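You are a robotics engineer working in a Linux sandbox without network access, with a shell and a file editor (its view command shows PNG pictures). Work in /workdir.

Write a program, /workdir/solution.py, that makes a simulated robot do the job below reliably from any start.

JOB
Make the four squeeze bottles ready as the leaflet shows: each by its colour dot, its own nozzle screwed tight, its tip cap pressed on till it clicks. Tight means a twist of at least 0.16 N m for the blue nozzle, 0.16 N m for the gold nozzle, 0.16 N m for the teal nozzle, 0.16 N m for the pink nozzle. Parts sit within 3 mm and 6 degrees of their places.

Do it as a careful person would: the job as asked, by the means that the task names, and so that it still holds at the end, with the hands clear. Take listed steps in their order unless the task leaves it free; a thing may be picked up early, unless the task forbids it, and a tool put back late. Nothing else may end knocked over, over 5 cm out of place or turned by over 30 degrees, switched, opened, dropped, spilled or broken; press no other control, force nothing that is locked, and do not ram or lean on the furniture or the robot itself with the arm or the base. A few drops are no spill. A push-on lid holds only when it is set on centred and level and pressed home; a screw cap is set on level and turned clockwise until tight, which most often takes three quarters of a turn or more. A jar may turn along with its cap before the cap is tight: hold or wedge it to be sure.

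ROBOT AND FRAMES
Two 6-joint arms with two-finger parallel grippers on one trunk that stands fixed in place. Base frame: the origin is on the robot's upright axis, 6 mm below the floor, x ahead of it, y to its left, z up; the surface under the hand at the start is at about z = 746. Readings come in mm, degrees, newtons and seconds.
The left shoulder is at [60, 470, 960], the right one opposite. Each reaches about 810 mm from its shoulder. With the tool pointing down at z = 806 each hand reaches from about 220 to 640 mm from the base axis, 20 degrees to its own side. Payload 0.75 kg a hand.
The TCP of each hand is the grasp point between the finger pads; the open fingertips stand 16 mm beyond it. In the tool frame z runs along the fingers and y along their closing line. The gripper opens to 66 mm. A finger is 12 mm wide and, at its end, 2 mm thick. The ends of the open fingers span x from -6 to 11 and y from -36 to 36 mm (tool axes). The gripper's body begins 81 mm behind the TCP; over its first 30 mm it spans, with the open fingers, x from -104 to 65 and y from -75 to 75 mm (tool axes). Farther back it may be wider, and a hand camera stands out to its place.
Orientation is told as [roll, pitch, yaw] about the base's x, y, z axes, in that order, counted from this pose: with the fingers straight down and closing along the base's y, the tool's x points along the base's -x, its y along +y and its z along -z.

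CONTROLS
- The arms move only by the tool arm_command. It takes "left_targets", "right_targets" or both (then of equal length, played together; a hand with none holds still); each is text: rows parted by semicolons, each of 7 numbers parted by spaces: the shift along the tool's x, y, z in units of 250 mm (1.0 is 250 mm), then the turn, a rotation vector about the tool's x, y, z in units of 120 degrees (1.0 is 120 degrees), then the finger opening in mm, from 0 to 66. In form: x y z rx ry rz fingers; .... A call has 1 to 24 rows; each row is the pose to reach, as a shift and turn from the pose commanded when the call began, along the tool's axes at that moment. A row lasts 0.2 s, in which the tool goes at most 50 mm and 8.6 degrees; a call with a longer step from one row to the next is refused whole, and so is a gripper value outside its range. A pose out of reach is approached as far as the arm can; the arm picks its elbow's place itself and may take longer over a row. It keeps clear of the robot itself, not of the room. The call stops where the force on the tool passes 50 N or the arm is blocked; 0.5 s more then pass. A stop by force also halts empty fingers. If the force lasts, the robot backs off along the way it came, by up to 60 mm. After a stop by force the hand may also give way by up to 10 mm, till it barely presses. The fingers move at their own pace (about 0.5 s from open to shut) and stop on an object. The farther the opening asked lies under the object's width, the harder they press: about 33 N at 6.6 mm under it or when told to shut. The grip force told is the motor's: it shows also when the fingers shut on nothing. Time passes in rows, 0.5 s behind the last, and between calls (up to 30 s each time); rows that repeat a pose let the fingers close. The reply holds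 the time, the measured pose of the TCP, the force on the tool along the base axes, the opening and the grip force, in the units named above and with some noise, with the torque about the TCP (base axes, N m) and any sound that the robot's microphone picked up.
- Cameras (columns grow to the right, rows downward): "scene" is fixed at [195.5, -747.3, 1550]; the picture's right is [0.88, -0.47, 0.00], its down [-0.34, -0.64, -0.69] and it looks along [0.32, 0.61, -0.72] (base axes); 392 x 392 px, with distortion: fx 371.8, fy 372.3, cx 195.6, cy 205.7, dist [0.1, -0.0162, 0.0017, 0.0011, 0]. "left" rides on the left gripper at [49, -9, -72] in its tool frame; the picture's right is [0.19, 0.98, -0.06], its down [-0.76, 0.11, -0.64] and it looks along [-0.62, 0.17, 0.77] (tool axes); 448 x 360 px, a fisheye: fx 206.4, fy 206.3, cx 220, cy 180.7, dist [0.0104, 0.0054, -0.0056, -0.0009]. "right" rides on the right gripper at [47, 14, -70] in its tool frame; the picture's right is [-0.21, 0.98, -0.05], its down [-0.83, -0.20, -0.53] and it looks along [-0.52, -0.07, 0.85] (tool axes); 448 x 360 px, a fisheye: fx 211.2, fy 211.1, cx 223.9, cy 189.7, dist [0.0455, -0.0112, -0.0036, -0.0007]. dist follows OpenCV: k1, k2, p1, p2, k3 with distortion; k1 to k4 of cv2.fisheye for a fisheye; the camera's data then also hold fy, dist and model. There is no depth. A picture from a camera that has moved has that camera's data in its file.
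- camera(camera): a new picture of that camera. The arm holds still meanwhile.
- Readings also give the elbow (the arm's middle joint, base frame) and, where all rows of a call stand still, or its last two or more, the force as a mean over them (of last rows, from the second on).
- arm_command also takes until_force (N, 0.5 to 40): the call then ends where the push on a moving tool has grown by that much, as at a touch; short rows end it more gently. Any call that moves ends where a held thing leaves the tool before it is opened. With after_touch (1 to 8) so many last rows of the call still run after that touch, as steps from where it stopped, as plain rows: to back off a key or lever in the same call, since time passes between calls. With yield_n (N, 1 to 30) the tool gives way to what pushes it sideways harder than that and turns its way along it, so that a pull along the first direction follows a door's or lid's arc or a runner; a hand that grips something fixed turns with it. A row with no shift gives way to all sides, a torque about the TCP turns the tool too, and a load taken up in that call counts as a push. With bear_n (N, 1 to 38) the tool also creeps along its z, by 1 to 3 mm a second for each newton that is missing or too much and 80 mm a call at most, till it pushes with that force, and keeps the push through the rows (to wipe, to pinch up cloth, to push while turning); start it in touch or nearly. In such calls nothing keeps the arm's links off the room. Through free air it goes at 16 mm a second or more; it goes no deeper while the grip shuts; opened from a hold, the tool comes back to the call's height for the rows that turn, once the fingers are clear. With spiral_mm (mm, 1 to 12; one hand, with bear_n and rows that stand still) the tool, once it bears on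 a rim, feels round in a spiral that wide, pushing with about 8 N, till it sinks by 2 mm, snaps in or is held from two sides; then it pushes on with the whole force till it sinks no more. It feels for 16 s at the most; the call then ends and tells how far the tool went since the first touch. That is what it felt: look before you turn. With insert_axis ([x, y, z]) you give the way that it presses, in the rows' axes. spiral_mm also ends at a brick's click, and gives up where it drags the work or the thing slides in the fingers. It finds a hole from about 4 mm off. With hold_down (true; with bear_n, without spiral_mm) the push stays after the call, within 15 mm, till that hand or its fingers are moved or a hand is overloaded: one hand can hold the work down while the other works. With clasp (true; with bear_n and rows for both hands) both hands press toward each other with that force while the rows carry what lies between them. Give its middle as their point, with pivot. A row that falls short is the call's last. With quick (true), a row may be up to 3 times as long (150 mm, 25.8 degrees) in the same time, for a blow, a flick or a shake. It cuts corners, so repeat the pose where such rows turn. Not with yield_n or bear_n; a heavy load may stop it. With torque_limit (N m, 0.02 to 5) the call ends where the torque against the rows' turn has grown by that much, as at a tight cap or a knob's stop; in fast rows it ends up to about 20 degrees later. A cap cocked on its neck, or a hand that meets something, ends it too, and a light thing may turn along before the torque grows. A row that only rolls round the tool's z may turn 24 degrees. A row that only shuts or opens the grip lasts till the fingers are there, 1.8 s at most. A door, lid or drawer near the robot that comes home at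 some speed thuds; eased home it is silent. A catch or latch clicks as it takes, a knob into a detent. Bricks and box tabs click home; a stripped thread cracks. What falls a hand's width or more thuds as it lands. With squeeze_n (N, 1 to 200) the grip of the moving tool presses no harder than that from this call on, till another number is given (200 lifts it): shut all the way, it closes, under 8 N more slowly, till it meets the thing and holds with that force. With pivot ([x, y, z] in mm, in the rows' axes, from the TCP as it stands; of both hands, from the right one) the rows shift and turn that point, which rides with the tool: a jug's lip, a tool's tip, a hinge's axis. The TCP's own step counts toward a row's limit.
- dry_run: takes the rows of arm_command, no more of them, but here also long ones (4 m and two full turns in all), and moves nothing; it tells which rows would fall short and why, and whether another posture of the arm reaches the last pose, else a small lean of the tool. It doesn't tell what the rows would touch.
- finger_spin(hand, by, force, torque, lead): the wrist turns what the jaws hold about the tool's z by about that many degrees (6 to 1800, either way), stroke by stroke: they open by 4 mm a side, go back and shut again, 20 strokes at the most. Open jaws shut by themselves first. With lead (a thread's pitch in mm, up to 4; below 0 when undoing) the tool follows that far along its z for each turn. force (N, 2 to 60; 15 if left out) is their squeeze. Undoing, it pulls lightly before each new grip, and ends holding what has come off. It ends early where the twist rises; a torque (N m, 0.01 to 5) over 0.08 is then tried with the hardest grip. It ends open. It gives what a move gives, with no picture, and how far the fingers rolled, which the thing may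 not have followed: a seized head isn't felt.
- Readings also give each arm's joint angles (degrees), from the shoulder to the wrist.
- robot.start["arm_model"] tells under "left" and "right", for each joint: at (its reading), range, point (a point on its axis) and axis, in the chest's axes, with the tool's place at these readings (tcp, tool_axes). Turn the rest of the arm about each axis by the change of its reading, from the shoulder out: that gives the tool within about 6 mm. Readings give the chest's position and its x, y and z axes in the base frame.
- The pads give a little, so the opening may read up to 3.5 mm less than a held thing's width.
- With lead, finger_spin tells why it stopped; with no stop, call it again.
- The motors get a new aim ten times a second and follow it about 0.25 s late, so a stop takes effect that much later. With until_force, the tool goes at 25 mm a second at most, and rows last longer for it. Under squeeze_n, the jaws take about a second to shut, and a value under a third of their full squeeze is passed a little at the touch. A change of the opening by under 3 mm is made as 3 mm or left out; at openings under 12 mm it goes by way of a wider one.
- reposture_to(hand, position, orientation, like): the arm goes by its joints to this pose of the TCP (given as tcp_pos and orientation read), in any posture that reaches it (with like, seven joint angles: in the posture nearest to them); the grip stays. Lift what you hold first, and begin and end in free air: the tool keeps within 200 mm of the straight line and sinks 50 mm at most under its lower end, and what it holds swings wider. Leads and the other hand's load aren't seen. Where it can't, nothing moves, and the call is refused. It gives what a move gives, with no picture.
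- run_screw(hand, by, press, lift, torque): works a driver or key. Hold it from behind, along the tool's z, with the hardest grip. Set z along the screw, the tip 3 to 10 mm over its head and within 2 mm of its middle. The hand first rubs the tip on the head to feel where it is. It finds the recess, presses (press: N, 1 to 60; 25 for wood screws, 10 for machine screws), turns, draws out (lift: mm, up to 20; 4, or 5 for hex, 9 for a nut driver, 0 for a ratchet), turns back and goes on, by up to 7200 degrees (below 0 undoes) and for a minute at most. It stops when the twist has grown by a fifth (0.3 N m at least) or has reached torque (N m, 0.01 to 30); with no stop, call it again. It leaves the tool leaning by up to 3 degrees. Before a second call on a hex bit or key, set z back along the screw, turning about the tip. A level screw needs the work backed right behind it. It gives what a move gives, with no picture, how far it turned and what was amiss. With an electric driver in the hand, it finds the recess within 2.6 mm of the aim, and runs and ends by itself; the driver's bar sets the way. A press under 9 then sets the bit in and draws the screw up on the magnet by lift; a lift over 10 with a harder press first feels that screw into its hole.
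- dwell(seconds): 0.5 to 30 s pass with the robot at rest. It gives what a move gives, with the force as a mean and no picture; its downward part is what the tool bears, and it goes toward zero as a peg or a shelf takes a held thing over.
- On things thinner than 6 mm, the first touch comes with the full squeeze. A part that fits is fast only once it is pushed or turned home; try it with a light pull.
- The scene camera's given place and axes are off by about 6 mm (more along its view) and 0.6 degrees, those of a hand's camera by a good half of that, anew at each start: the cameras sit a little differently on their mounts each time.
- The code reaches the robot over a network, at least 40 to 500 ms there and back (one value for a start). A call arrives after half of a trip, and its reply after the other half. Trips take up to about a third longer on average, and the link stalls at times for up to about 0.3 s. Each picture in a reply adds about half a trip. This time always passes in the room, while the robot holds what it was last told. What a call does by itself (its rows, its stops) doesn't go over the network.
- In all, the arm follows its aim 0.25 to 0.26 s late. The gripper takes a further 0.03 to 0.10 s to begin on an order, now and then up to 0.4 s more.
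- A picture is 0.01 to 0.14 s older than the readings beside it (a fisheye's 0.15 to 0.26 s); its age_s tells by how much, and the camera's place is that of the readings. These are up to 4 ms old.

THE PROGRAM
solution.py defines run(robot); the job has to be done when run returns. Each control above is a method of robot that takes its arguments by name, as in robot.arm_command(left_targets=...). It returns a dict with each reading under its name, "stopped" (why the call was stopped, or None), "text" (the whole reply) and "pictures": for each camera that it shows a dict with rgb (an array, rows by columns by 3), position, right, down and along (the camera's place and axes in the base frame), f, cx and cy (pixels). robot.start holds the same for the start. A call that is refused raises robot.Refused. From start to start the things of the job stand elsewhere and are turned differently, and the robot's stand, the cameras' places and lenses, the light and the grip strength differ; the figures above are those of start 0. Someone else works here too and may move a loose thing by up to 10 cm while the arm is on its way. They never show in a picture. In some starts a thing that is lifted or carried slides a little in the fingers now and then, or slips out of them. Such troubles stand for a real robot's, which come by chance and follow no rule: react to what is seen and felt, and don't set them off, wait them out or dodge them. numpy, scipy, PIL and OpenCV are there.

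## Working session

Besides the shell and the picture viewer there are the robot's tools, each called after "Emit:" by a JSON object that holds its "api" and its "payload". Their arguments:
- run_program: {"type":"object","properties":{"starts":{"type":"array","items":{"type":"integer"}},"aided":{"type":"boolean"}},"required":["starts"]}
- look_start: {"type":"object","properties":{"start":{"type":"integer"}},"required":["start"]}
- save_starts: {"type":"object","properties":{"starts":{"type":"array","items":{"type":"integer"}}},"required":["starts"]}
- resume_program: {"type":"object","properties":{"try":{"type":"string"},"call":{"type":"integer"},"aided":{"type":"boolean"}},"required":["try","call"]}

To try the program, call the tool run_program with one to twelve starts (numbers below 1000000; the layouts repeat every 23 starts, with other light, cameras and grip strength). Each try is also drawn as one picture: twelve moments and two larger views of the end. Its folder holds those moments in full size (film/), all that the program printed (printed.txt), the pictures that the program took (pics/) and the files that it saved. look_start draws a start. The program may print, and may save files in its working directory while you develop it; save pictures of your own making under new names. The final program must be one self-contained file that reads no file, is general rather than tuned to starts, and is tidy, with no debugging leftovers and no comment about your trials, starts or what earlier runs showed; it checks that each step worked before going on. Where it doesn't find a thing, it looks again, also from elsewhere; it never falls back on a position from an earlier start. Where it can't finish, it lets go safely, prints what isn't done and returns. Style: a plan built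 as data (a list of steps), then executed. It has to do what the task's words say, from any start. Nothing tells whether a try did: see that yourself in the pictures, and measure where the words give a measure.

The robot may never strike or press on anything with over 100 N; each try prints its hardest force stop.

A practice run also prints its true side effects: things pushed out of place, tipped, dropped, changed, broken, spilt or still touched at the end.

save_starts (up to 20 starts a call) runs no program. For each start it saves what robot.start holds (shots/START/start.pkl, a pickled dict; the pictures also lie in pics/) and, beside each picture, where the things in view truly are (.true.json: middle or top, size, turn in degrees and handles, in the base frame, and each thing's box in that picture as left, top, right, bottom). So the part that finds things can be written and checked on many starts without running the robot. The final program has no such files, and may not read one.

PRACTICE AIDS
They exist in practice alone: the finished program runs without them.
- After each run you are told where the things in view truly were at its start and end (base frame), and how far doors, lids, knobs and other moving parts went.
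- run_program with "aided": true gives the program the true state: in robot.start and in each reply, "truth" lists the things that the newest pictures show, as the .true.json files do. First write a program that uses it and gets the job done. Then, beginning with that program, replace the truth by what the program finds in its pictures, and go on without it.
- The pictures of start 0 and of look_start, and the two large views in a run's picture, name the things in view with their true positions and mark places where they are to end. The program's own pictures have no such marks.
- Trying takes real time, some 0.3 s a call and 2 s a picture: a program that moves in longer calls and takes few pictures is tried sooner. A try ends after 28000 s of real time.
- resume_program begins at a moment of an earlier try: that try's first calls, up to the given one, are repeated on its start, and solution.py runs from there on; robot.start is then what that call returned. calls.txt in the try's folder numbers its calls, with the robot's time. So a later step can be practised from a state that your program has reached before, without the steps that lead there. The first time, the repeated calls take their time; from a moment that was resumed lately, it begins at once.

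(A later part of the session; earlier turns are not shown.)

```bash
cd /workdir && cat src/p3_views.py src/p4_holder.py
```

```text
# ------------------------------------------------------------------------------------------------
# Pictures
# ------------------------------------------------------------------------------------------------

# Cross sections of a finger: tool z, its span in x, and its span in y outward from the pad's tip.
FINGER = np.array([[16, -3, 6.5, 0, 1.5], [-30, -22, 16, 3.5, 23], [-42, -29, 26, 4.5, 27], [-76, -27, 22, 6, 28]])
FINGER_LEVELS = (16, 11, 5, -2, -10, -20, -30, -42, -53, -64, -76)


def finger_rings(opening, side, levels):
    """Points round a finger at each of the levels along the tool's z."""
    sections = np.stack([np.interp(levels, FINGER[::-1, 0], column) for column in FINGER[::-1].T], -1)
    return np.array([grid(np.linspace(x0, x1, 4), side * (opening / 2 + np.array([y0, y1])), [z]) for z, x0, x1, y0, y1 in sections])


def camera_pose(picture):
    rotation = np.array([picture["right"], picture["down"], picture["along"]], float).T
    return frame(picture["position"], turn(turn_vector(rotation)))


def sample(image, pixels, smooth=cv2.INTER_LINEAR):
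    pixels = np.asarray(pixels, np.float32)
    if not pixels.size:
        return np.zeros(pixels.shape[:-1] + image.shape[2:], image.dtype)
    flat = pixels.ndim == 2
    values = cv2.remap(image, pixels[None] if flat else pixels, None, smooth)
    return values[0] if flat else values


def fill(mask, pixels, value=1):
    """Paints the convex hull of the pixels."""
    hull = cv2.convexHull(np.clip(pixels, -4000, 4000).astype(np.float32))
    cv2.fillConvexPoly(mask, np.round(hull * 16).astype(np.int32), value, shift=4)


class View:
    """A picture from a hand's fisheye camera, with the state of the hand when it was taken."""

    def __init__(self, picture, kinematics, joints, opening):
        self.kinematics, self.joints, self.opening = kinematics, joints, opening
        self.focal = np.array([picture["f"], picture["fy"]])
        self.centre = np.array([picture["cx"], picture["cy"]])
        self.lens = np.r_[np.asarray(picture["dist"], float)[::-1], 1]
        self.raw = np.asarray(picture["rgb"], np.uint8)
        self.rgb = cv2.GaussianBlur(self.raw.astype(np.float32), (0, 0), 0.7)
        self.locate()

    def locate(self):
        """Works out where the camera was, and which pixels the fingers and the lens leave free."""
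        self.tool = self.kinematics.true_pose(self.joints)
        self.pose = self.tool @ self.kinematics.true_mount()
        hidden = np.zeros(self.raw.shape[:2], np.uint8)
        for side in (-1, 1):
            rings = self.project(carry(self.tool, finger_rings(self.opening, side, FINGER_LEVELS)))
            for pair in zip(rings, rings[1:]):
                fill(hidden, np.vstack(pair))
        self.fingers = hidden
        rows, columns = np.indices(hidden.shape)
        off_axis = np.hypot(columns - self.centre[0], rows - self.centre[1])
        radii = off_axis.astype(int).ravel()
        lit = np.bincount(radii, self.rgb.max(2).ravel() > 25) / np.maximum(np.bincount(radii), 1)
        hidden = hidden | (off_axis > np.flatnonzero(lit > 0.2).max() - 2)
        self.free = 1 - cv2.dilate(hidden, np.ones((5, 5)), borderType=cv2.BORDER_CONSTANT, borderValue=1)

    @cached_property
    def tints(self):
        """For each colour, how strongly each pixel has it, whatever the light and the colour cast."""
        pixels = self.rgb[::4, ::4][self.free[::4, ::4] > 0]
        brightest = pixels.max(1)
        grey = pixels[(pixels.min(1) > 0.78 * brightest) & (brightest > 70) & (brightest < 245)]
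        cast = np.median(grey / grey.mean(1, keepdims=True), 0) if len(grey) > 100 else 1
        r, g, b = cv2.split(self.rgb / np.float32(cast))
        top, low = np.maximum(np.maximum(r, g), b) + 12, np.minimum(np.minimum(r, g), b)
        tints = {"blue": (b - np.maximum(r, g)) / top,
                 "teal": (np.minimum(g, 1.15 * b) - r) / top,
                 "pink": np.minimum(r - g, 3 * (b - g)) / top,
                 "gold": np.minimum(np.minimum(r, g) - b, 4 * g - 1.7 * r) / (g + 12),
                 "white": 0.5 * low / top + low / 300}
        return {name: np.maximum(tint, 0) for name, tint in tints.items()}

    def project(self, points):
        local = (points - place(self.pose)) @ axes(self.pose)
        off = np.hypot(local[..., 0], local[..., 1]) + 1e-9
        angle = np.arctan2(off, local[..., 2])
        bent = angle * np.polyval(self.lens, np.minimum(angle, 1.4) ** 2)
        return local[..., :2] * (bent / off)[..., None] * self.focal + self.centre

    def rays(self, pixels):
        flat = (np.asarray(pixels, float) - self.centre) / self.focal
        angle = bent = norm(flat)
        for _ in range(6):
            angle = bent / np.polyval(self.lens, np.minimum(angle, 1.4) ** 2)
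        return np.concatenate([unit(flat) * np.sin(angle)[..., None], np.cos(angle)[..., None]], -1) @ axes(self.pose).T

    def on_level(self, pixels, height):
        """Where the pixels' rays meet a level plane; very far off for rays that do not."""
        rays = self.rays(pixels)
        return place(self.pose) + rays * ((height - self.pose[2, 3]) / np.minimum(rays[..., 2], -1e-3))[..., None]

    def sees(self, points, mask=None):
        return sample(self.free if mask is None else mask, self.project(points), cv2.INTER_NEAREST) > 0

    def across(self, spot, shift, angle):
        """A spread for fits to this view alone, which hardly tells how far away the spot is."""
        ray = unit(spot - place(self.pose))
        spread = np.diag([shift] * 3 + [angle] * 3).astype(float)
        spread[:3, :3] -= (shift - 0.15) * np.outer(ray, ray)
        return spread

    def without(self, clouds):
        """The free pixels, less those that the hulls of the point clouds cover."""
        mask = self.free.copy()
        for points in clouds:
            ahead = unit(points - place(self.pose)) @ self.pose[:3, 2] > 0.1
            if ahead.sum() > 2:
                fill(mask, self.project(points[ahead]), 0)
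        return mask


@dataclass
class Fit:
    """A shape's pose as fitted to edges."""
    pose: np.ndarray
    information: np.ndarray
    hits: float      # edge points that lie where the shape puts them
    tried: int       # edge points that were in sight

    @property
    def quality(self):
        return self.hits / (self.tried + 4)

    @property
    def sure(self):
        return self.hits > 25 and self.quality > 0.55

    @property
    def refuted(self):
        """Whether the place was well in sight, and the shape is not there."""
        return self.tried > 20 and self.quality < 0.27


def find_edges(shape, pose, view, reach, free, offset):
    """Searches across the shape's outline; gives its points, the edges found, their normals and weights."""
    points, outward, along, kinds = shape.outline(carry(inverse(pose), [place(view.pose)])[0])
    pixels, outer, onward = view.project(carry(pose, np.stack([points, points + 0.1 * outward, points + 0.1 * along]))) + offset
    normals = unit((onward - pixels)[:, ::-1] * [1, -1])
    normals *= np.sign(np.sum(normals * (outer - pixels), 1))[:, None]
    steps = np.arange(-reach - 2.5, reach + 2.6, 0.5)
    lines = pixels[:, None] + steps[:, None] * normals[:, None]
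    clear = sample(free, lines, cv2.INTER_NEAREST) > 0
    middle = len(steps) // 2
    in_sight = clear[:, middle - 2:middle + 3].all(1)
    slope, merit = shape.edge_signal(view, lines, kinds)
    best = 1 + (merit * slope * clear[:, 4:-4])[:, 1:-1].argmax(1)
    rows = np.arange(len(best))
    for _ in range(2):
        best = np.clip(best + np.stack([slope[rows, best + k] for k in (-1, 0, 1)]).argmax(0) - 1, 1, slope.shape[1] - 2)
    before, peak, after = (slope[rows, best + k] for k in (-1, 0, 1))
    across = steps[best + 4] + 0.25 * np.clip((before - after) / np.minimum(before - 2 * peak + after, -1e-6), -2, 2)
    weight = np.clip(peak * merit[rows, best] / 6 - 0.4, 0, 1) * (peak >= np.maximum(before, after))
    return tuple(a[in_sight] for a in (points, pixels + across[:, None] * normals, normals, weight))


def fit_shape(shape, pose, views, spread, reaches=(4, 3, 2, 1.5), masks=None, expected=None):
    """Moves the shape onto its edges in the views.

    spread holds the directions (columns, as nudges) in which the pose may leave the expected one,
    each as long as is usual; six numbers stand for the base axes.
    """
    spread = np.diag(spread) if np.ndim(spread) == 1 else spread
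    prior = np.linalg.inv(spread @ spread.T)
    expected = pose if expected is None else expected
    masks = masks or [view.free for view in views]
    trials = np.vstack([np.zeros(6), 0.01 * np.eye(6)])
    zooms = np.array([view.focal[0] / norm(place(pose) - place(view.pose)) for view in views])     # pixels per mm
    # Views never agree exactly, so each of several may be off by a little in the picture.
    offsets, slack = np.zeros((len(views), 2)), np.repeat(0.4 + 0.5 * zooms, 2) if len(views) > 1 else np.full(2, 1e-3)
    prior = block_diag(prior, np.diag(slack ** -2))
    for reach in reaches:
        edges = [find_edges(shape, pose, view, reach, mask, offset) for view, mask, offset in zip(views, masks, offsets)]
        found = np.concatenate([weight for *_, weight in edges])
        by_offset = block_diag(*(normals for _, _, normals, _ in edges))
        for tolerance in (reach, reach / 2, reach / 3.5):
            poses = nudged(pose, trials)
            misses = np.hstack([np.sum((view.project(carry(poses, points)) + offset - pixels) * normals, -1)
                                for view, offset, (points, pixels, normals, _) in zip(views, offsets, edges)])
            slopes = np.vstack([(misses[1:] - misses[0]) / 0.01, by_offset.T])
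            weight = found / (1 + (misses[0] / tolerance) ** 2) ** 2 / 0.4 ** 2
            information = slopes * weight @ slopes.T
            step = np.linalg.solve(information + prior, slopes * weight @ misses[0] + prior @ np.r_[gap(pose, expected), offsets.ravel()])
            pose, offsets = nudged(pose, -step[:6]), offsets - step[6:].reshape(-1, 2)
    leeway = np.repeat(np.hypot(0.75, 0.35 * zooms), [len(weight) for *_, weight in edges])
    return Fit(pose, information[:6, :6], np.sum(found * np.exp(-(misses[0] / leeway) ** 2)), len(found))


# ------------------------------------------------------------------------------------------------
# The holder, which is also the target that the hands calibrate on
# ------------------------------------------------------------------------------------------------

USUAL_TABLE, USUAL_SCALE = 742.0, 0.97


class HolderShape:
    """The holder's top face: four square pockets in a row along x, and a colour dot beside each."""

    # How the colour changes on the way out of a pocket.
    BRIGHTER = np.array([0.7, 0.6, 0.4])

    def __init__(self, scale):
        self.scale = scale
        row = 66 * (np.arange(4) - 1.5)
        self.pockets, self.dots = scale * grid(row, [8], [0]), scale * grid(row, [-30], [0])
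        self.pocket_half, self.dot_radius, self.depth = 20.65 * scale, 9.5 * scale, 28 * scale
        self.half, self.height = scale * np.array([135, 45, 0]), 40 * scale
        parts = [self._border(centre, np.array([self.pocket_half] * 2 + [0]), 6, 0) for centre in self.pockets]
        parts.append(self._border(np.zeros(3), self.half, 12, 1))
        around = about("z", np.arange(0, 360, 30))
        parts += [(dot + self.dot_radius * around[..., 0], around[..., 0], around[..., 1], np.ones(len(around)))
                  for dot in self.dots]
        self._outline = [np.concatenate(column) for column in zip(*parts)]

    @staticmethod
    def _border(centre, half, count, kind):
        sides = about("z", np.repeat([0, 90, 180, 270], count))
        steps = np.tile(np.linspace(-0.8, 0.8, count), 4)[:, None]
        return centre + half * (sides[..., 0] + steps * sides[..., 1]), sides[..., 0], sides[..., 1], np.full(4 * count, kind)

    def outline(self, eye):
        return self._outline

    def edge_signal(self, view, lines, kinds):
        colours = sample(view.rgb, lines, cv2.INTER_CUBIC)
        change = colours[:, 5:-3] - colours[:, 3:-5]
        slope = np.where(kinds[:, None] == 0, change @ self.BRIGHTER, norm(change))
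        return slope, np.ones_like(slope)


def search_holder(view, shape, height):
    """Finds the holder anywhere in a view, as four dark squares in a row in wood."""
    cell = 3
    xs, ys = np.arange(200, 900, cell), np.arange(-600, 600, cell)
    spots = grid(xs, ys, [height]).reshape(len(xs), len(ys), 3)
    flat, seen = sample(view.rgb, view.project(spots)) + 1, view.sees(spots)
    red = np.log(flat[..., 0] + 10)
    wood = (seen & (flat[..., 0] > 1.2 * flat[..., 2])).astype(np.float32)
    inner = cv2.blur(red, (8, 8))
    around = [np.round(10.5 * about("z", angle)[:2, 0]).astype(int) for angle in range(0, 360, 30)]
    rim = np.sort([np.roll(cv2.blur(red, (2, 2)), step, (0, 1)) for step in around], 0)[2]
    dark = np.clip(rim - inner, 0, 1) * np.mean([np.roll(wood, step, (0, 1)) for step in around], 0) ** 2 * seen
    dark = cv2.GaussianBlur(dark, (0, 0), 1.5)
    peaks = np.argwhere((dark == cv2.dilate(dark, np.ones((11, 11)))) & (dark > 0.08))
    rows = []
    for a, b in itertools.combinations(peaks, 2):
        if 155 < cell * norm(b - a) < 235:
            values = dark[tuple(np.round(np.linspace(a, b, 7)).astype(int).T)]
            rows.append((values[::2].min() - values[1::2].max(), spots[tuple(a)], spots[tuple(b)]))
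    fits = []
    for strength, a, b in sorted(rows, key=lambda row: -row[0])[:2]:
        if strength < 0.05:
            break
        eye = place(view.pose)
        middle = eye + ((a + b) / 2 - eye) * np.ptp(shape.pockets[:, 0]) / norm(b - a)
        for way in (b - a, a - b):
            guess = frame(middle, about("z", heading(way))) @ frame(-shape.pockets.mean(0))
            fits.append(fit_shape(shape, guess, [view], [20, 20, 20, 4, 4, 4], reaches=(4, 4, 3, 2, 1.5)))
    best = max(fits, key=lambda fit: fit.hits, default=None)
    return best if best and best.quality > 0.72 and best.hits > 100 else None


class Calibration:
    """Solves for the holder's pose and size and both arms' errors from all sightings of the holder."""

    def __init__(self, kinematics):
        self.kinematics, self.sightings = kinematics, []
        self.shape, self.pose = HolderShape(USUAL_SCALE), None

    @property
    def table(self):
        return USUAL_TABLE if self.pose is None else self.pose[2, 3] - self.shape.height

    def add(self, view, fit):
        lever = np.eye(6)
        lever[:3, 3:] = np.radians(np.cross(place(fit.pose) - place(view.pose), np.eye(3)))
        jitter = lever * [0.3, 0.3, 0.3, 0.08, 0.08, 0.08]
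        doubt = np.linalg.inv(fit.information + 1e-4 * np.eye(6)) + jitter @ jitter.T
        seen = inverse(view.pose) @ fit.pose
        self.sightings.append((view.kinematics, view.joints, frame(place(seen) / self.shape.scale, axes(seen)),
                               np.linalg.inv(np.linalg.cholesky(doubt))))
        if self.pose is None:
            self.pose = frame(place(fit.pose), about("z", heading(fit.pose[:3, 0])))
        self.solve()

    def _misses(self, unknowns):
        holder = frame(unknowns[:, None, :3], about("z", unknowns[:, None, 3]))
        misses = []
        for kinematics, errors in zip(self.kinematics, np.split(unknowns[:, None, 5:], 2, -1)):
            own = [sighting[1:] for sighting in self.sightings if sighting[0] is kinematics]
            if own:
                joints, seen, trust = map(np.array, zip(*own))
                errors = errors * ERROR_SIZES
                found = (kinematics.true_pose(joints, errors) @ kinematics.true_mount(errors)
                         @ frame(place(seen) * unknowns[:, None, 4:5] / 100, axes(seen)))
                misses.append((trust @ gap(found, holder)[..., None])[..., 0])
        return np.concatenate(misses, 1)

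    def solve(self):
        unknowns = np.concatenate([place(self.pose), [heading(self.pose[:3, 0]), 100 * self.shape.scale],
                                   *(kinematics.errors / ERROR_SIZES for kinematics in self.kinematics)])
        count = len(unknowns)
        usual, pull = np.zeros(count), np.ones(count)
        usual[4], pull[:5] = 100 * USUAL_SCALE, [0, 0, 0, 0, 0.1]
        for _ in range(3):
            misses = self._misses(unknowns + np.vstack([np.zeros(count), 0.01 * np.eye(count)]))
            weight = np.repeat(1 / (1 + (norm(misses[0]) / 6) ** 2), 6)
            misses = misses.reshape(count + 1, -1)
            slopes = (misses[1:] - misses[0]) / 0.01
            unknowns -= np.linalg.solve(slopes * weight @ slopes.T + np.diag(pull),
                                        slopes * weight @ misses[0] + pull * (unknowns - usual))
        self.pose, self.shape = frame(unknowns[:3], about("z", unknowns[3])), HolderShape(unknowns[4] / 100)
        for kinematics, errors in zip(self.kinematics, np.split(unknowns[5:], 2)):
            kinematics.errors = errors * ERROR_SIZES
```

```bash
cd /workdir && cat src/p5_parts.py src/p7_scene.py
```

```text
# ------------------------------------------------------------------------------------------------
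# The loose parts. A part's z axis points up when it is fitted; its origin is the middle of its
# coloured body.
# ------------------------------------------------------------------------------------------------

@dataclass
class Block:
    """A box, with the edges along its z axis rounded, that stands for a thing to keep clear of."""
    pose: np.ndarray
    half: np.ndarray
    rounding: float = 3.0

    def cloud(self, count=2):
        return carry(self.pose, self.half * grid(*[np.linspace(-1, 1, count)] * 3))

    def distance(self, points):
        x, y, end = np.moveaxis(np.abs((points - place(self.pose)) @ axes(self.pose)) - self.half, -1, 0)
        side = np.hypot(np.maximum(x + self.rounding, 0), np.maximum(y + self.rounding, 0)) - self.rounding
        return np.where((side > 0) & (end > 0), np.hypot(side, end), np.maximum(side, end))


class Piece:
    """A convex piece of one colour."""

    def __init__(self, corners, colour):
        self.corners, self.colour = corners, colour
        self.middle = corners.mean(0)
        self.faces = np.unique(ConvexHull(corners).equations.round(5), axis=0)

    def block(self, pose):
        low, high = self.corners.min(0), self.corners.max(0)
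        rounding = (np.sqrt(2) * high[0] - norm(self.corners[:, :2]).max()) / (np.sqrt(2) - 1)
        return Block(pose @ frame((low + high) / 2), (high - low) / 2, rounding)

    def outline(self, eye):
        forward = unit(self.middle - eye)
        across = np.linalg.svd(forward[None])[2][1:]
        offsets = self.corners - eye
        flat = offsets @ across.T / np.maximum(offsets @ forward, 1)[:, None]
        loop = self.corners[cv2.convexHull(flat.astype(np.float32) * 100, returnPoints=False)[:, 0]]
        sides = np.roll(loop, -1, 0) - loop
        lengths = norm(sides @ across.T) + 1e-9
        ends = np.cumsum(lengths)
        marks = np.linspace(0, ends[-1], int(np.clip(ends[-1] / 1.3, 16, 100)), endpoint=False)
        side = np.searchsorted(ends, marks, side="right")
        points = loop[side] + sides[side] * (1 - (ends[side] - marks) / lengths[side])[:, None]
        return points, unit(points - self.middle), unit(sides[side])

    def met_at(self, eye, points):
        """How far along the way from the eye to each point the piece is met; infinite if it is not."""
        speed = (points - eye) @ self.faces[:, :3].T + 1e-12
        times = -(self.faces[:, :3] @ eye + self.faces[:, 3]) / speed
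        enters, leaves = np.where(speed < 0, times, 0).max(1), np.where(speed > 0, times, np.inf).min(1)
        return np.where(enters < leaves, enters, np.inf)


class Solid:
    """A shape made of convex pieces, among other pieces that may hide some of its outline."""

    def __init__(self, pieces, among=()):
        self.pieces, self.among = pieces, list(among)
        self.corners = np.vstack([piece.corners for piece in pieces])

    def outline(self, eye):
        outlines = []
        for index, piece in enumerate(self.pieces):
            points, outward, along = piece.outline(eye)
            shown = np.ones(len(points), bool)
            for other in self.pieces + self.among:
                if other is not piece:
                    met = other.met_at(eye, points + 0.4 * outward)
                    shown &= met == np.inf if other.colour == piece.colour else met > 1
            outlines.append((points[shown], outward[shown], along[shown], np.full(shown.sum(), index)))
        return [np.concatenate(column) for column in zip(*outlines)]

    def edge_signal(self, view, lines, kinds):
        colours = sample(view.rgb, lines, cv2.INTER_CUBIC)
        tint = np.choose(kinds[:, None], [sample(view.tints[piece.colour], lines) for piece in self.pieces])
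        inside, outside = tint[:, :-8], tint[:, 8:]
        shaded = np.array([piece.colour == "white" for piece in self.pieces])[kinds, None] * np.clip((inside - 0.45) * 5, 0, 0.35)
        return norm(colours[:, 5:-3] - colours[:, 3:-5]), np.clip((inside - outside) / 0.2, shaded, 1)


def lathe(profile):
    """The corners of a round piece, from (radius, height) pairs."""
    spokes = about("z", np.arange(0, 360, 11.25))[..., 0]
    return np.vstack([radius * spokes + height * UP for radius, height in profile])


def rounded_box(half, radius):
    ball = unit(grid([0, 1], [0, 1], [0, 1])[1:])
    return np.vstack([signs * (np.array(half) - radius + radius * ball) for signs in grid([-1, 1], [-1, 1], [-1, 1])])


@dataclass
class Grasp:
    grip: np.ndarray     # the part's pose in the tool's frame
    width: float
    cost: float = 0.0
    fitting_cost: float = 0.0

    @property
    def opening(self):
        return self.width + 14


def across_axis(pitch, height, overreach, spin=0):
    """A grip across a part's axis at that height. At pitch 0 the fingers come from the part's top."""
    return frame([1.7, 0, FINGER[0, 0] - overreach], about("y", 180 + pitch) @ about("z", spin)) @ frame(-height * UP)


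class Part:
    """A loose part. The sizes are those of a set whose holder is 280 mm long."""

    NAME = ""
    BODY, WHITE = [], []           # corners of the coloured and of the white pieces
    RESTS = ()                     # the leans at which it can lie on the table
    SPINS = range(0, 360, 10)      # turns about its axis that make no difference
    SEAT = 0.0                     # its height over what it goes on: the holder's top, the bottle, the nozzle
    ENTRY = 0.0                    # how far it sinks from the rim to its seat

    def __init__(self, colour, scale):
        self.colour, self.scale = colour, scale
        self.shape = Solid([Piece(scale * corners, colour) for corners in self.BODY]
                           + [Piece(scale * corners, "white") for corners in self.WHITE])
        self.body = self.shape.pieces[0].corners
        self.radius = self.body[:, 0].max()
        self.foot, self.top = self.shape.corners[:, 2].min(), self.shape.corners[:, 2].max()
        self.round = len(self.SPINS) > 4
        self.pose = None
        self.seated, self.fast = False, False      # whether it is on its seat; whether tight or clicked there
        self.turned = 0                            # how far it has been turned there

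    def __str__(self):
        return f"{self.colour} {self.NAME}"

    def resting(self, spot, rotation):
        """The pose in which its lowest point is level with the spot."""
        return frame(spot - (rotation[..., 2, :] @ self.shape.corners.T).min(-1)[..., None] * UP, rotation)

    def at_rest(self, pose):
        """The pose with its lean set to that of a rest, if it is close to one."""
        change = min(np.subtract(self.RESTS, lean(pose)), key=abs)
        return nudged(pose, np.r_[0, 0, 0, unit(np.cross(UP, pose[:3, 2])) * change * (abs(change) < 75 / self.radius)])

    def floor(self, pose):
        return carry(pose, self.shape.corners)[:, 2].min()

    def balls(self):
        """Balls (x, y, z, radius) along its axis that cover it."""
        return grid([0], [0], np.linspace(self.foot + 0.6 * self.radius, self.top - 0.6 * self.radius, 5), [1.3 * self.radius])

    def alike(self, pose):
        """The poses that cannot be told from this one."""
        if self.round:
            pose = frame(place(pose), about("z", heading(pose[:3, 2])) @ about("y", lean(pose)))
        return pose @ frame(rotation=about("z", self.SPINS))

    def nearest_alike(self, pose, other):
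        """Of the poses that cannot be told from this one, the one nearest to the other."""
        relative = axes(pose).T @ axes(other)
        spin = np.degrees(np.arctan2(relative[1, 0] - relative[0, 1], relative[0, 0] + relative[1, 1]))
        return pose @ frame(rotation=about("z", spin if self.round else 90 * round(spin / 90)))


PITCHES = np.arange(-140, 141, 10)


def sighting_cost(pitch):
    """Low at the pitches at which the camera sees the held part from its side, with the seat below it."""
    return max(abs(pitch - 30) - 12, 0) / 10 + 4 * (pitch < 0)


class Bottle(Part):
    NAME, RESTS, SPINS = "bottle", (0, 90), range(0, 360, 90)
    SEAT, ENTRY = 12.2, 28.0
    BODY = [rounded_box([19.8, 19.8, 40.2], 4.9), lathe([(16, 40.2), (11, 45.4)])]
    WHITE = [lathe([(11.2, 45.4), (11.2, 56.5)])]

    @cached_property
    def grasps(self):
        by_body = [Grasp(across_axis(pitch, 28 * self.scale, 14), 2 * self.radius, abs(pitch) / 40, -min(pitch, 0) / 20)
                   for pitch in PITCHES]
        by_neck = [Grasp(across_axis(pitch, 51 * self.scale, 5 - abs(pitch) / 25, spin), 22.4 * self.scale, 8 + abs(pitch) / 20, 30)
                   for pitch in (-45, -30, 30, 45, 55, 65) for spin in range(0, 90, 15)]
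        return by_body + by_neck


class Nozzle(Part):
    NAME, RESTS = "nozzle", (0, 90, 114)
    SEAT, ENTRY = 57.9, 6.8
    THREAD, LEAD = 6.0, 3.0      # how far it sinks as it is screwed on: in all, and in one turn
    TURNS = 360 * THREAD / LEAD
    BODY = [lathe([(14.85, -8.2), (14.85, 8.2)])]
    WHITE = [lathe([(9.1, 8.2), (6.2, 22.6)]), lathe([(3.5, 22.6), (3.5, 34.2), (2.7, 35.2)])]

    @cached_property
    def grasps(self):
        by_collar = [Grasp(across_axis(pitch, 0, 7.5), 2 * self.radius, 0, sighting_cost(pitch)) for pitch in PITCHES]
        by_edge = [Grasp(frame([1.7, 0, FINGER[0, 0] + 10 * self.scale], about("x", side)), 16.4 * self.scale, 20, np.inf)
                   for side in (-90, 90)]
        return by_collar + by_edge

    def screw_down(self, angle):
        self.pose = shifted(self.pose, -np.clip(self.TURNS - self.turned, 0, angle) / 360 * self.LEAD * UP)
        self.turned += angle

    @cached_property
    def turning_grasps(self):
        """Grasps so high on the collar that the fingertips stay off the bottle's shoulder."""
        pitches = PITCHES[np.abs(PITCHES) < 85]
        heights = np.abs(about("z", pitches)[:, :2, 0]) @ [6, 8.5] - 3.5
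        return [Grasp(across_axis(pitch, height, 6), 2 * self.radius) for pitch, height in zip(pitches, heights)]


class Cap(Part):
    NAME, RESTS = "tip cap", (0, 90, 180)
    SEAT, ENTRY = 33.0, 12.6
    BODY = [lathe([(6.45, -10.4), (6.45, 7.3), (4.5, 10.4)])]

    @cached_property
    def grasps(self):
        cosine, sine = np.abs(about("z", PITCHES)[:, :2, 0].T)
        overreach = np.where(sine > 0.4, np.minimum((self.radius - 0.8 - 4.8 * cosine) / (sine + 1e-6), 6), 6)
        return [Grasp(across_axis(pitch, 0, over), 2 * self.radius, 6 / over, sighting_cost(pitch))
                for pitch, over in zip(PITCHES, overreach)]


KINDS = (Bottle, Nozzle, Cap)


def patches(view, colour):
    """The hulls of the patches of a colour, at several strengths, each with its middle."""
    tint = view.tints[colour] * view.free
    for level in (0.3, 0.45, 0.6, 0.72) if colour == "gold" else (0.12, 0.3):
        mask = cv2.morphologyEx((tint > level).astype(np.uint8), cv2.MORPH_CLOSE, np.ones((3, 3)))
        for contour in cv2.findContours(mask, cv2.RETR_EXTERNAL, cv2.CHAIN_APPROX_SIMPLE)[0]:
            hull = cv2.convexHull(contour).astype(np.float32)
            moments = cv2.moments(hull)
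            if moments["m00"] > 12:
                yield hull, np.array([moments["m10"], moments["m01"]]) / moments["m00"]


def overlap(hull, pixels):
    """How well the hull of the pixels matches a hull, from 0 to 1."""
    other = cv2.convexHull(pixels.astype(np.float32))
    common = cv2.intersectConvexConvex(hull, other)[0]
    return common / (cv2.contourArea(hull) + cv2.contourArea(other) - common + 1e-6)


def leads(part, views, masks, level, allowed):
    """Where patches of its colour suggest that the part lies: for each such place, its likeliest poses."""
    attitudes = np.vstack([grid(range(0, 360, 15) if rest % 180 else [0] if part.round else range(0, 90, 15), [rest])
                           for rest in part.RESTS])
    poses = part.resting(level * UP, about("z", attitudes[:, 0]) @ about("y", attitudes[:, 1]))
    hints = []
    for view, mask in zip(views, masks):
        for hull, middle in patches(view, part.colour):
            spots = view.on_level(middle, poses[:, 2, 3])
            width = np.sqrt(cv2.contourArea(hull)) * norm(spots[0] - place(view.pose)) / view.focal[0]
            if 0.9 < width / part.radius < 4.5 and mask[int(middle[1]), int(middle[0])] and allowed(spots[0]):
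                merits = np.array([overlap(hull, pixels) for pixels in view.project(carry(frame(spots, axes(poses)), part.body))])
                hints.append((merits, spots, view))
    groups = []
    for merits, spots, view in sorted((hint for hint in hints if hint[0].max() > 0.45), key=lambda hint: -hint[0].max()):
        for centre, group in groups:
            if norm(spots - centre).min() < 10 + part.radius:
                group.setdefault(view, (merits ** 4, spots))
                break
        else:
            groups.append((spots[merits.argmax()], {view: (merits ** 4, spots)}))
    found = []
    for _, group in groups:
        merits, spots = map(np.array, zip(*group.values()))
        spots = np.sum(spots * merits[..., None], 0) / merits.sum(0)[:, None]
        found.append((merits.sum(0).max(), frame(spots, axes(poses))[np.argsort(-merits.sum(0))]))
    return [likely for _, likely in sorted(found, key=lambda lead: -lead[0])]


def distinct(poses, count):
    """The first few poses whose axes point different ways."""
    kept = []
    for pose in poses:
        if all(pose[:3, 2] @ other[:3, 2] < 0.8 for other in kept):
            kept.append(pose)
    return kept[:count]


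# ------------------------------------------------------------------------------------------------
# What is known about the table and the things on it
# ------------------------------------------------------------------------------------------------

BOARD = 9.0
MAP_CORNER, MAP_CELL, MAP_SIZE = np.array([150, -750]), 3, (250, 500)
ROBOT_BLOCKS = [Block(frame([-20, 0, 770]), np.array([202, 592, 66])),
                Block(frame([60, 470, 900]), np.array([80, 80, 90]), 80),
                Block(frame([60, -470, 900]), np.array([80, 80, 90]), 80)]


def stereo_points(view, other):
    """The corners seen in two views from nearby places, in space."""
    greys = [cv2.cvtColor(each.raw, cv2.COLOR_RGB2GRAY) for each in (view, other)]
    greys = [cv2.addWeighted(grey, 1.5, cv2.GaussianBlur(grey, (0, 0), 8), -1.5, 128) for grey in greys]
    corners = cv2.goodFeaturesToTrack(greys[0], 600, 0.02, 4, mask=cv2.erode(view.free, np.ones((13, 13))))
    if corners is None:
        return np.zeros((0, 3))
    rays = view.rays(corners[:, 0])
    guess = other.project(place(view.pose) + 450 * rays).astype(np.float32).reshape(-1, 1, 2)
    moved, tracked, _ = cv2.calcOpticalFlowPyrLK(*greys, corners, guess, winSize=(11, 11), maxLevel=2,
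                                                 flags=cv2.OPTFLOW_USE_INITIAL_FLOW)
    second, base = other.rays(moved[:, 0]), place(other.pose) - place(view.pose)
    normal = np.cross(rays, second)
    depth = np.sum(np.cross(base, second) * normal, 1) / (norm(normal) ** 2 + 1e-12)
    return (place(view.pose) + depth[:, None] * rays)[(tracked[:, 0] > 0) & (np.abs(unit(normal) @ base) < 4) & (depth > 100)]


def find_leaflet(points, table):
    """A block for the printed sheet that leans back on its stand, from points in space; None if there is none."""
    points = points[(np.abs(points - [800, 0, table + 160]) < [350, 650, 150]).all(1)]
    best = (25, None)
    for rotation in about("z", np.arange(-60, 60.0))[:, None] @ about("y", np.arange(10, 45, 2)):
        for depths, each in zip(rotation[..., 0] @ points.T, rotation):
            counts, _ = np.histogram(depths, np.arange(-700, 1400, 5))
            counts = counts[1:] + counts[:-1]
            if counts.max() > best[0]:
                best = (counts.max(), each, 5 * counts.argmax() - 695)
    if best[1] is None:
        return None
    _, rotation, depth = best
    local = points @ rotation
    local = local[np.abs(local[:, 0] - depth) < 8]
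    local = local[(norm(local[:, None] - local) < 40).sum(1) > 3]
    depth = np.median(local[:, 0])
    low = np.array([depth, local[:, 1].min() - 30, (table - depth * rotation[2, 0]) / rotation[2, 2]])
    high = np.array([depth + 120, local[:, 1].max() + 30, local[:, 2].max() + 30])
    return Block(frame(rotation @ (low + high) / 2, rotation), (high - low) / 2)


class Scene:
    def __init__(self, arms):
        self.arms = arms
        self.holder = Calibration([arm.kinematics for arm in arms])
        self.parts, self.leaflet = {}, None
        self.dots = COLOURS                        # in their order along the holder
        self.relief = np.full(MAP_SIZE, 115.0)     # until the parts are found, a bottle may stand anywhere
        self.flat = np.zeros(MAP_SIZE)

    @property
    def table(self):
        return self.holder.table

    @staticmethod
    def cells(points):
        index = np.clip(np.round((points[..., :2] - MAP_CORNER) / MAP_CELL), 0, np.subtract(MAP_SIZE, 1)).astype(int)
        return index[..., 0], index[..., 1]

    def ground(self, points):
        return self.table + self.relief[self.cells(points)]

    def holder_block(self):
        shape = self.holder.shape
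        return Block(shifted(self.holder.pose, -shape.height / 2 * UP), shape.half + [2, 2, shape.height / 2])

    def stack(self, colour):
        """The seated parts of a colour, from the bottle up."""
        return [self.parts[kind, colour] for kind in KINDS if self.parts[kind, colour].seated]

    def seat(self, part):
        """The part's pose when it has just been set in its place."""
        level = KINDS.index(type(part))
        if level:
            base = self.parts[KINDS[level - 1], part.colour].pose
        else:
            base = self.holder.pose @ frame(self.holder.shape.pockets[self.dots.index(part.colour)])
        return frame(place(base) + part.SEAT * part.scale * UP, axes(self.holder.pose))

    def blocks(self, without=()):
        held = [arm.load for arm in self.arms]
        blocks = [piece.block(part.pose) for part in self.parts.values() for piece in part.shape.pieces
                  if part.pose is not None and part not in without and part not in held]
        if self.holder.pose is not None and self.holder not in without:
            blocks.append(self.holder_block())
        return blocks + ROBOT_BLOCKS + ([self.leaflet] if self.leaflet else [])

    def clearance(self, arm, q, opening, without=(), floor_error=0.0, laden=False):
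        """How far the hand stays from everything, up to 40 mm, for each row of joints."""
        centres, radii = arm.balls(q, opening)
        if laden and arm.load:
            balls = arm.load.balls()
            centres = np.concatenate([centres, carry(arm.kinematics.true_pose(q) @ arm.grip, balls[:, :3])], 1)
            radii = np.r_[radii, balls[:, 3]]
        above = centres[..., 2] - radii - self.ground(centres) - floor_error
        room = np.minimum((above + 8 * ((above > 0) & (radii == 0))).min(1), 40)     # fingers may graze the table
        hands = [Block(other.pose @ frame([-22, 0, -110]), np.array([92, 78, 130])) for other in self.arms if other is not arm]
        middle = centres.mean(1)
        spread = (norm(centres - middle[:, None]) + radii).max(1)
        for block in self.blocks(without) + hands:
            near = block.distance(middle) - spread < room
            low = (centres[near, :, 2] - radii < block.cloud()[:, 2].max() + 40).any(0)
            room[near] = np.minimum(room[near], (block.distance(centres[near][:, low]) - radii[low]).min(1, initial=40))
        return room

    def map_ground(self, views):
        """Tells the wooden boards from the grey table, and notes how far each spot is from a step."""
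        spots = grid(*[corner + MAP_CELL * np.arange(size) for corner, size in zip(MAP_CORNER, MAP_SIZE)], [self.table + BOARD])
        spots = spots.reshape(*MAP_SIZE, 3)
        votes, weights = np.zeros(MAP_SIZE), np.zeros(MAP_SIZE)
        for view in views:
            weight = view.sees(spots, view.without(block.cloud(5) for block in self.blocks())) * (300 / norm(spots - place(view.pose))) ** 4
            votes += weight * np.sign(sample(view.tints["gold"], view.project(spots)) - 0.1)
            weights += weight
        wood = cv2.morphologyEx((votes > 0).astype(np.uint8), cv2.MORPH_OPEN, np.ones((7, 7)))
        wood = cv2.morphologyEx(wood, cv2.MORPH_CLOSE, np.ones((11, 11)))
        boards = np.zeros(MAP_SIZE, np.uint8)
        for contour in cv2.findContours(wood, cv2.RETR_EXTERNAL, cv2.CHAIN_APPROX_SIMPLE)[0]:
            if cv2.contourArea(contour) * MAP_CELL ** 2 > 100 ** 2:
                fill(boards, cv2.boxPoints(cv2.minAreaRect(contour)))
        self.relief = BOARD * boards
        even = (cv2.morphologyEx(boards, cv2.MORPH_GRADIENT, np.ones((3, 3))) == 0) & (cv2.dilate(weights, np.ones((15, 15))) > 0.1)
        self.flat = MAP_CELL * cv2.distanceTransform(even.astype(np.uint8), cv2.DIST_L2, 5)

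    def read_dots(self, views):
        dots = carry(self.holder.pose, self.holder.shape.dots)
        votes = {colour: sum(view.sees(dots) * sample(view.tints[colour], view.project(dots)) for view in views) for colour in COLOURS}
        self.dots = max(itertools.permutations(COLOURS), key=lambda order: sum(votes[colour][k] for k, colour in enumerate(order)))

    def solid(self, parts):
        """Parts that are on their seats as one shape, in the frame of the last, among what stands around them."""
        back = inverse(parts[-1].pose)
        own, around = [], [Piece(carry(back, self.holder_block().cloud()), "wood")]
        for colour in COLOURS:
            stack = self.stack(colour)
            for part in stack:
                shown = part.shape.pieces if part is stack[-1] else part.shape.pieces[:-1]
                (own if part in parts else around).extend(Piece(carry(back @ part.pose, piece.corners), piece.colour) for piece in shown)
        return Solid(own, around)

    def track_holder(self, views, play, guess=None):
        """Fits the holder near where it was, or near a guess, and takes along what stands in it; gives the fit."""
        holder = self.holder
        clouds = [carry(part.pose, 1.08 * part.shape.corners) for part in self.parts.values() if part.pose is not None]
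        fit = fit_shape(holder.shape, holder.pose if guess is None else guess, views, [play, play, 0.5, 0.1, 0.1, 0.4 * play],
                        (6, 4, 3, 2, 1.5), [view.without(clouds) for view in views])
        if fit.sure:
            pose = frame([*place(fit.pose)[:2], holder.pose[2, 3]], about("z", heading(fit.pose[:3, 0])))
            for part in self.parts.values():
                if part.seated:
                    part.pose = pose @ inverse(holder.pose) @ part.pose
            holder.pose = pose
        return fit

    def track_stack(self, colour, views, spread):
        """Fits the seated parts of a colour, which have some play in their pocket; gives the fit."""
        stack = self.stack(colour)
        held = [carry(arm.load.pose, 1.1 * arm.load.shape.corners) for arm in self.arms if arm.load]
        fit = fit_shape(self.solid(stack), stack[-1].pose, views, spread, (6, 4, 2, 1.5), [view.without(held) for view in views])
        if fit.quality > 0.4:
            shift = place(fit.pose) - place(stack[-1].pose)
            for part in stack:
                part.pose = shifted(part.pose, shift)
        return fit

    def holder_leads(self, views):
        """Poses of the holder that pairs of patches suggest which lie as far apart as the dots of their colours."""
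        dots = self.holder.shape.dots
        for view in views:
            spots = [[view.on_level(middle, self.holder.pose[2, 3]) for _, middle in patches(view, colour)] for colour in self.dots]
            for i, j in itertools.combinations(range(4), 2):
                for a, b in itertools.product(spots[i], spots[j]):
                    guess = frame(a, about("z", heading(b - a))) @ frame(-dots[i])
                    change = gap(guess, self.holder.pose)
                    if abs(norm(b - a) - norm(dots[j] - dots[i])) < 4 and norm(change[:3]) < 150 and abs(change[5]) < 60:
                        yield guess

    def open_to(self, view, spot, without):
        """The pixels in which nothing known stands in front of the spot."""
        eye = place(view.pose)
        clouds = [carry(part.pose, piece.corners) for part in self.parts.values() for piece in part.shape.pieces
                  if part not in without and part.pose is not None and norm(place(part.pose) - eye) < norm(spot - eye)]
        if self.holder_block().distance(np.linspace(eye, spot, 20)).argmin() < 19:
            clouds.append(self.holder_block().cloud(5))
        return view.without(clouds)

    def strayed(self, views):
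        """The loose parts that the views show to have left their places."""
        for part in self.parts.values():
            if part.pose is not None and not part.seated:
                spot = place(part.pose)
                near = [view for view in views if norm(place(view.pose) - spot) < 200 + 8 * part.radius]
                if near and fit_shape(part.shape, part.pose, near, [3, 3, 2, 4, 4, 10], (6, 4, 2, 1.5),
                                      [self.open_to(view, spot, [part]) for view in near]).refuted:
                    yield part

    def search(self, part, views, allowed=lambda spot: True):
        """Notes where the views show a loose part, or that they do not; tells whether they do."""
        same = [carry(other.pose, 1.1 * other.shape.corners) for other in self.parts.values()
                if other.colour == part.colour and other is not part and other.pose is not None]
        fixed = [self.holder_block().cloud(5)] + ([self.leaflet.cloud(7)[:49]] if self.leaflet else [])
        fits = []
        for likely in leads(part, views, [view.without(same + fixed) for view in views], self.table + BOARD / 2,
                            lambda spot: 170 < spot[0] < 880 and abs(spot[1]) < 750 and allowed(spot))[:8]:
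            spot = place(likely[0])
            nearest = sorted((view for view in views if view.sees(spot[None])[0]), key=lambda view: norm(place(view.pose) - spot))
            masks = {view: self.open_to(view, spot, [part]) for view in nearest[:8]}
            used = [view for view in masks if view.sees(spot[None], masks[view])[0]][:4]
            if len(used) > 1:
                fits.append(max((fit_shape(part.shape, pose, used, [8, 8, 5, 12, 12, 20], (8, 5, 3, 2, 1.5), [masks[view] for view in used])
                                 for pose in distinct(likely, 5)), key=lambda fit: fit.hits))
        fits = [fit for fit in fits if fit.quality > 0.42 and -5 < part.floor(fit.pose) - self.table < BOARD + 6]
        part.pose = part.at_rest(max(fits, key=lambda fit: fit.quality).pose) if fits else None
        return bool(fits)
```

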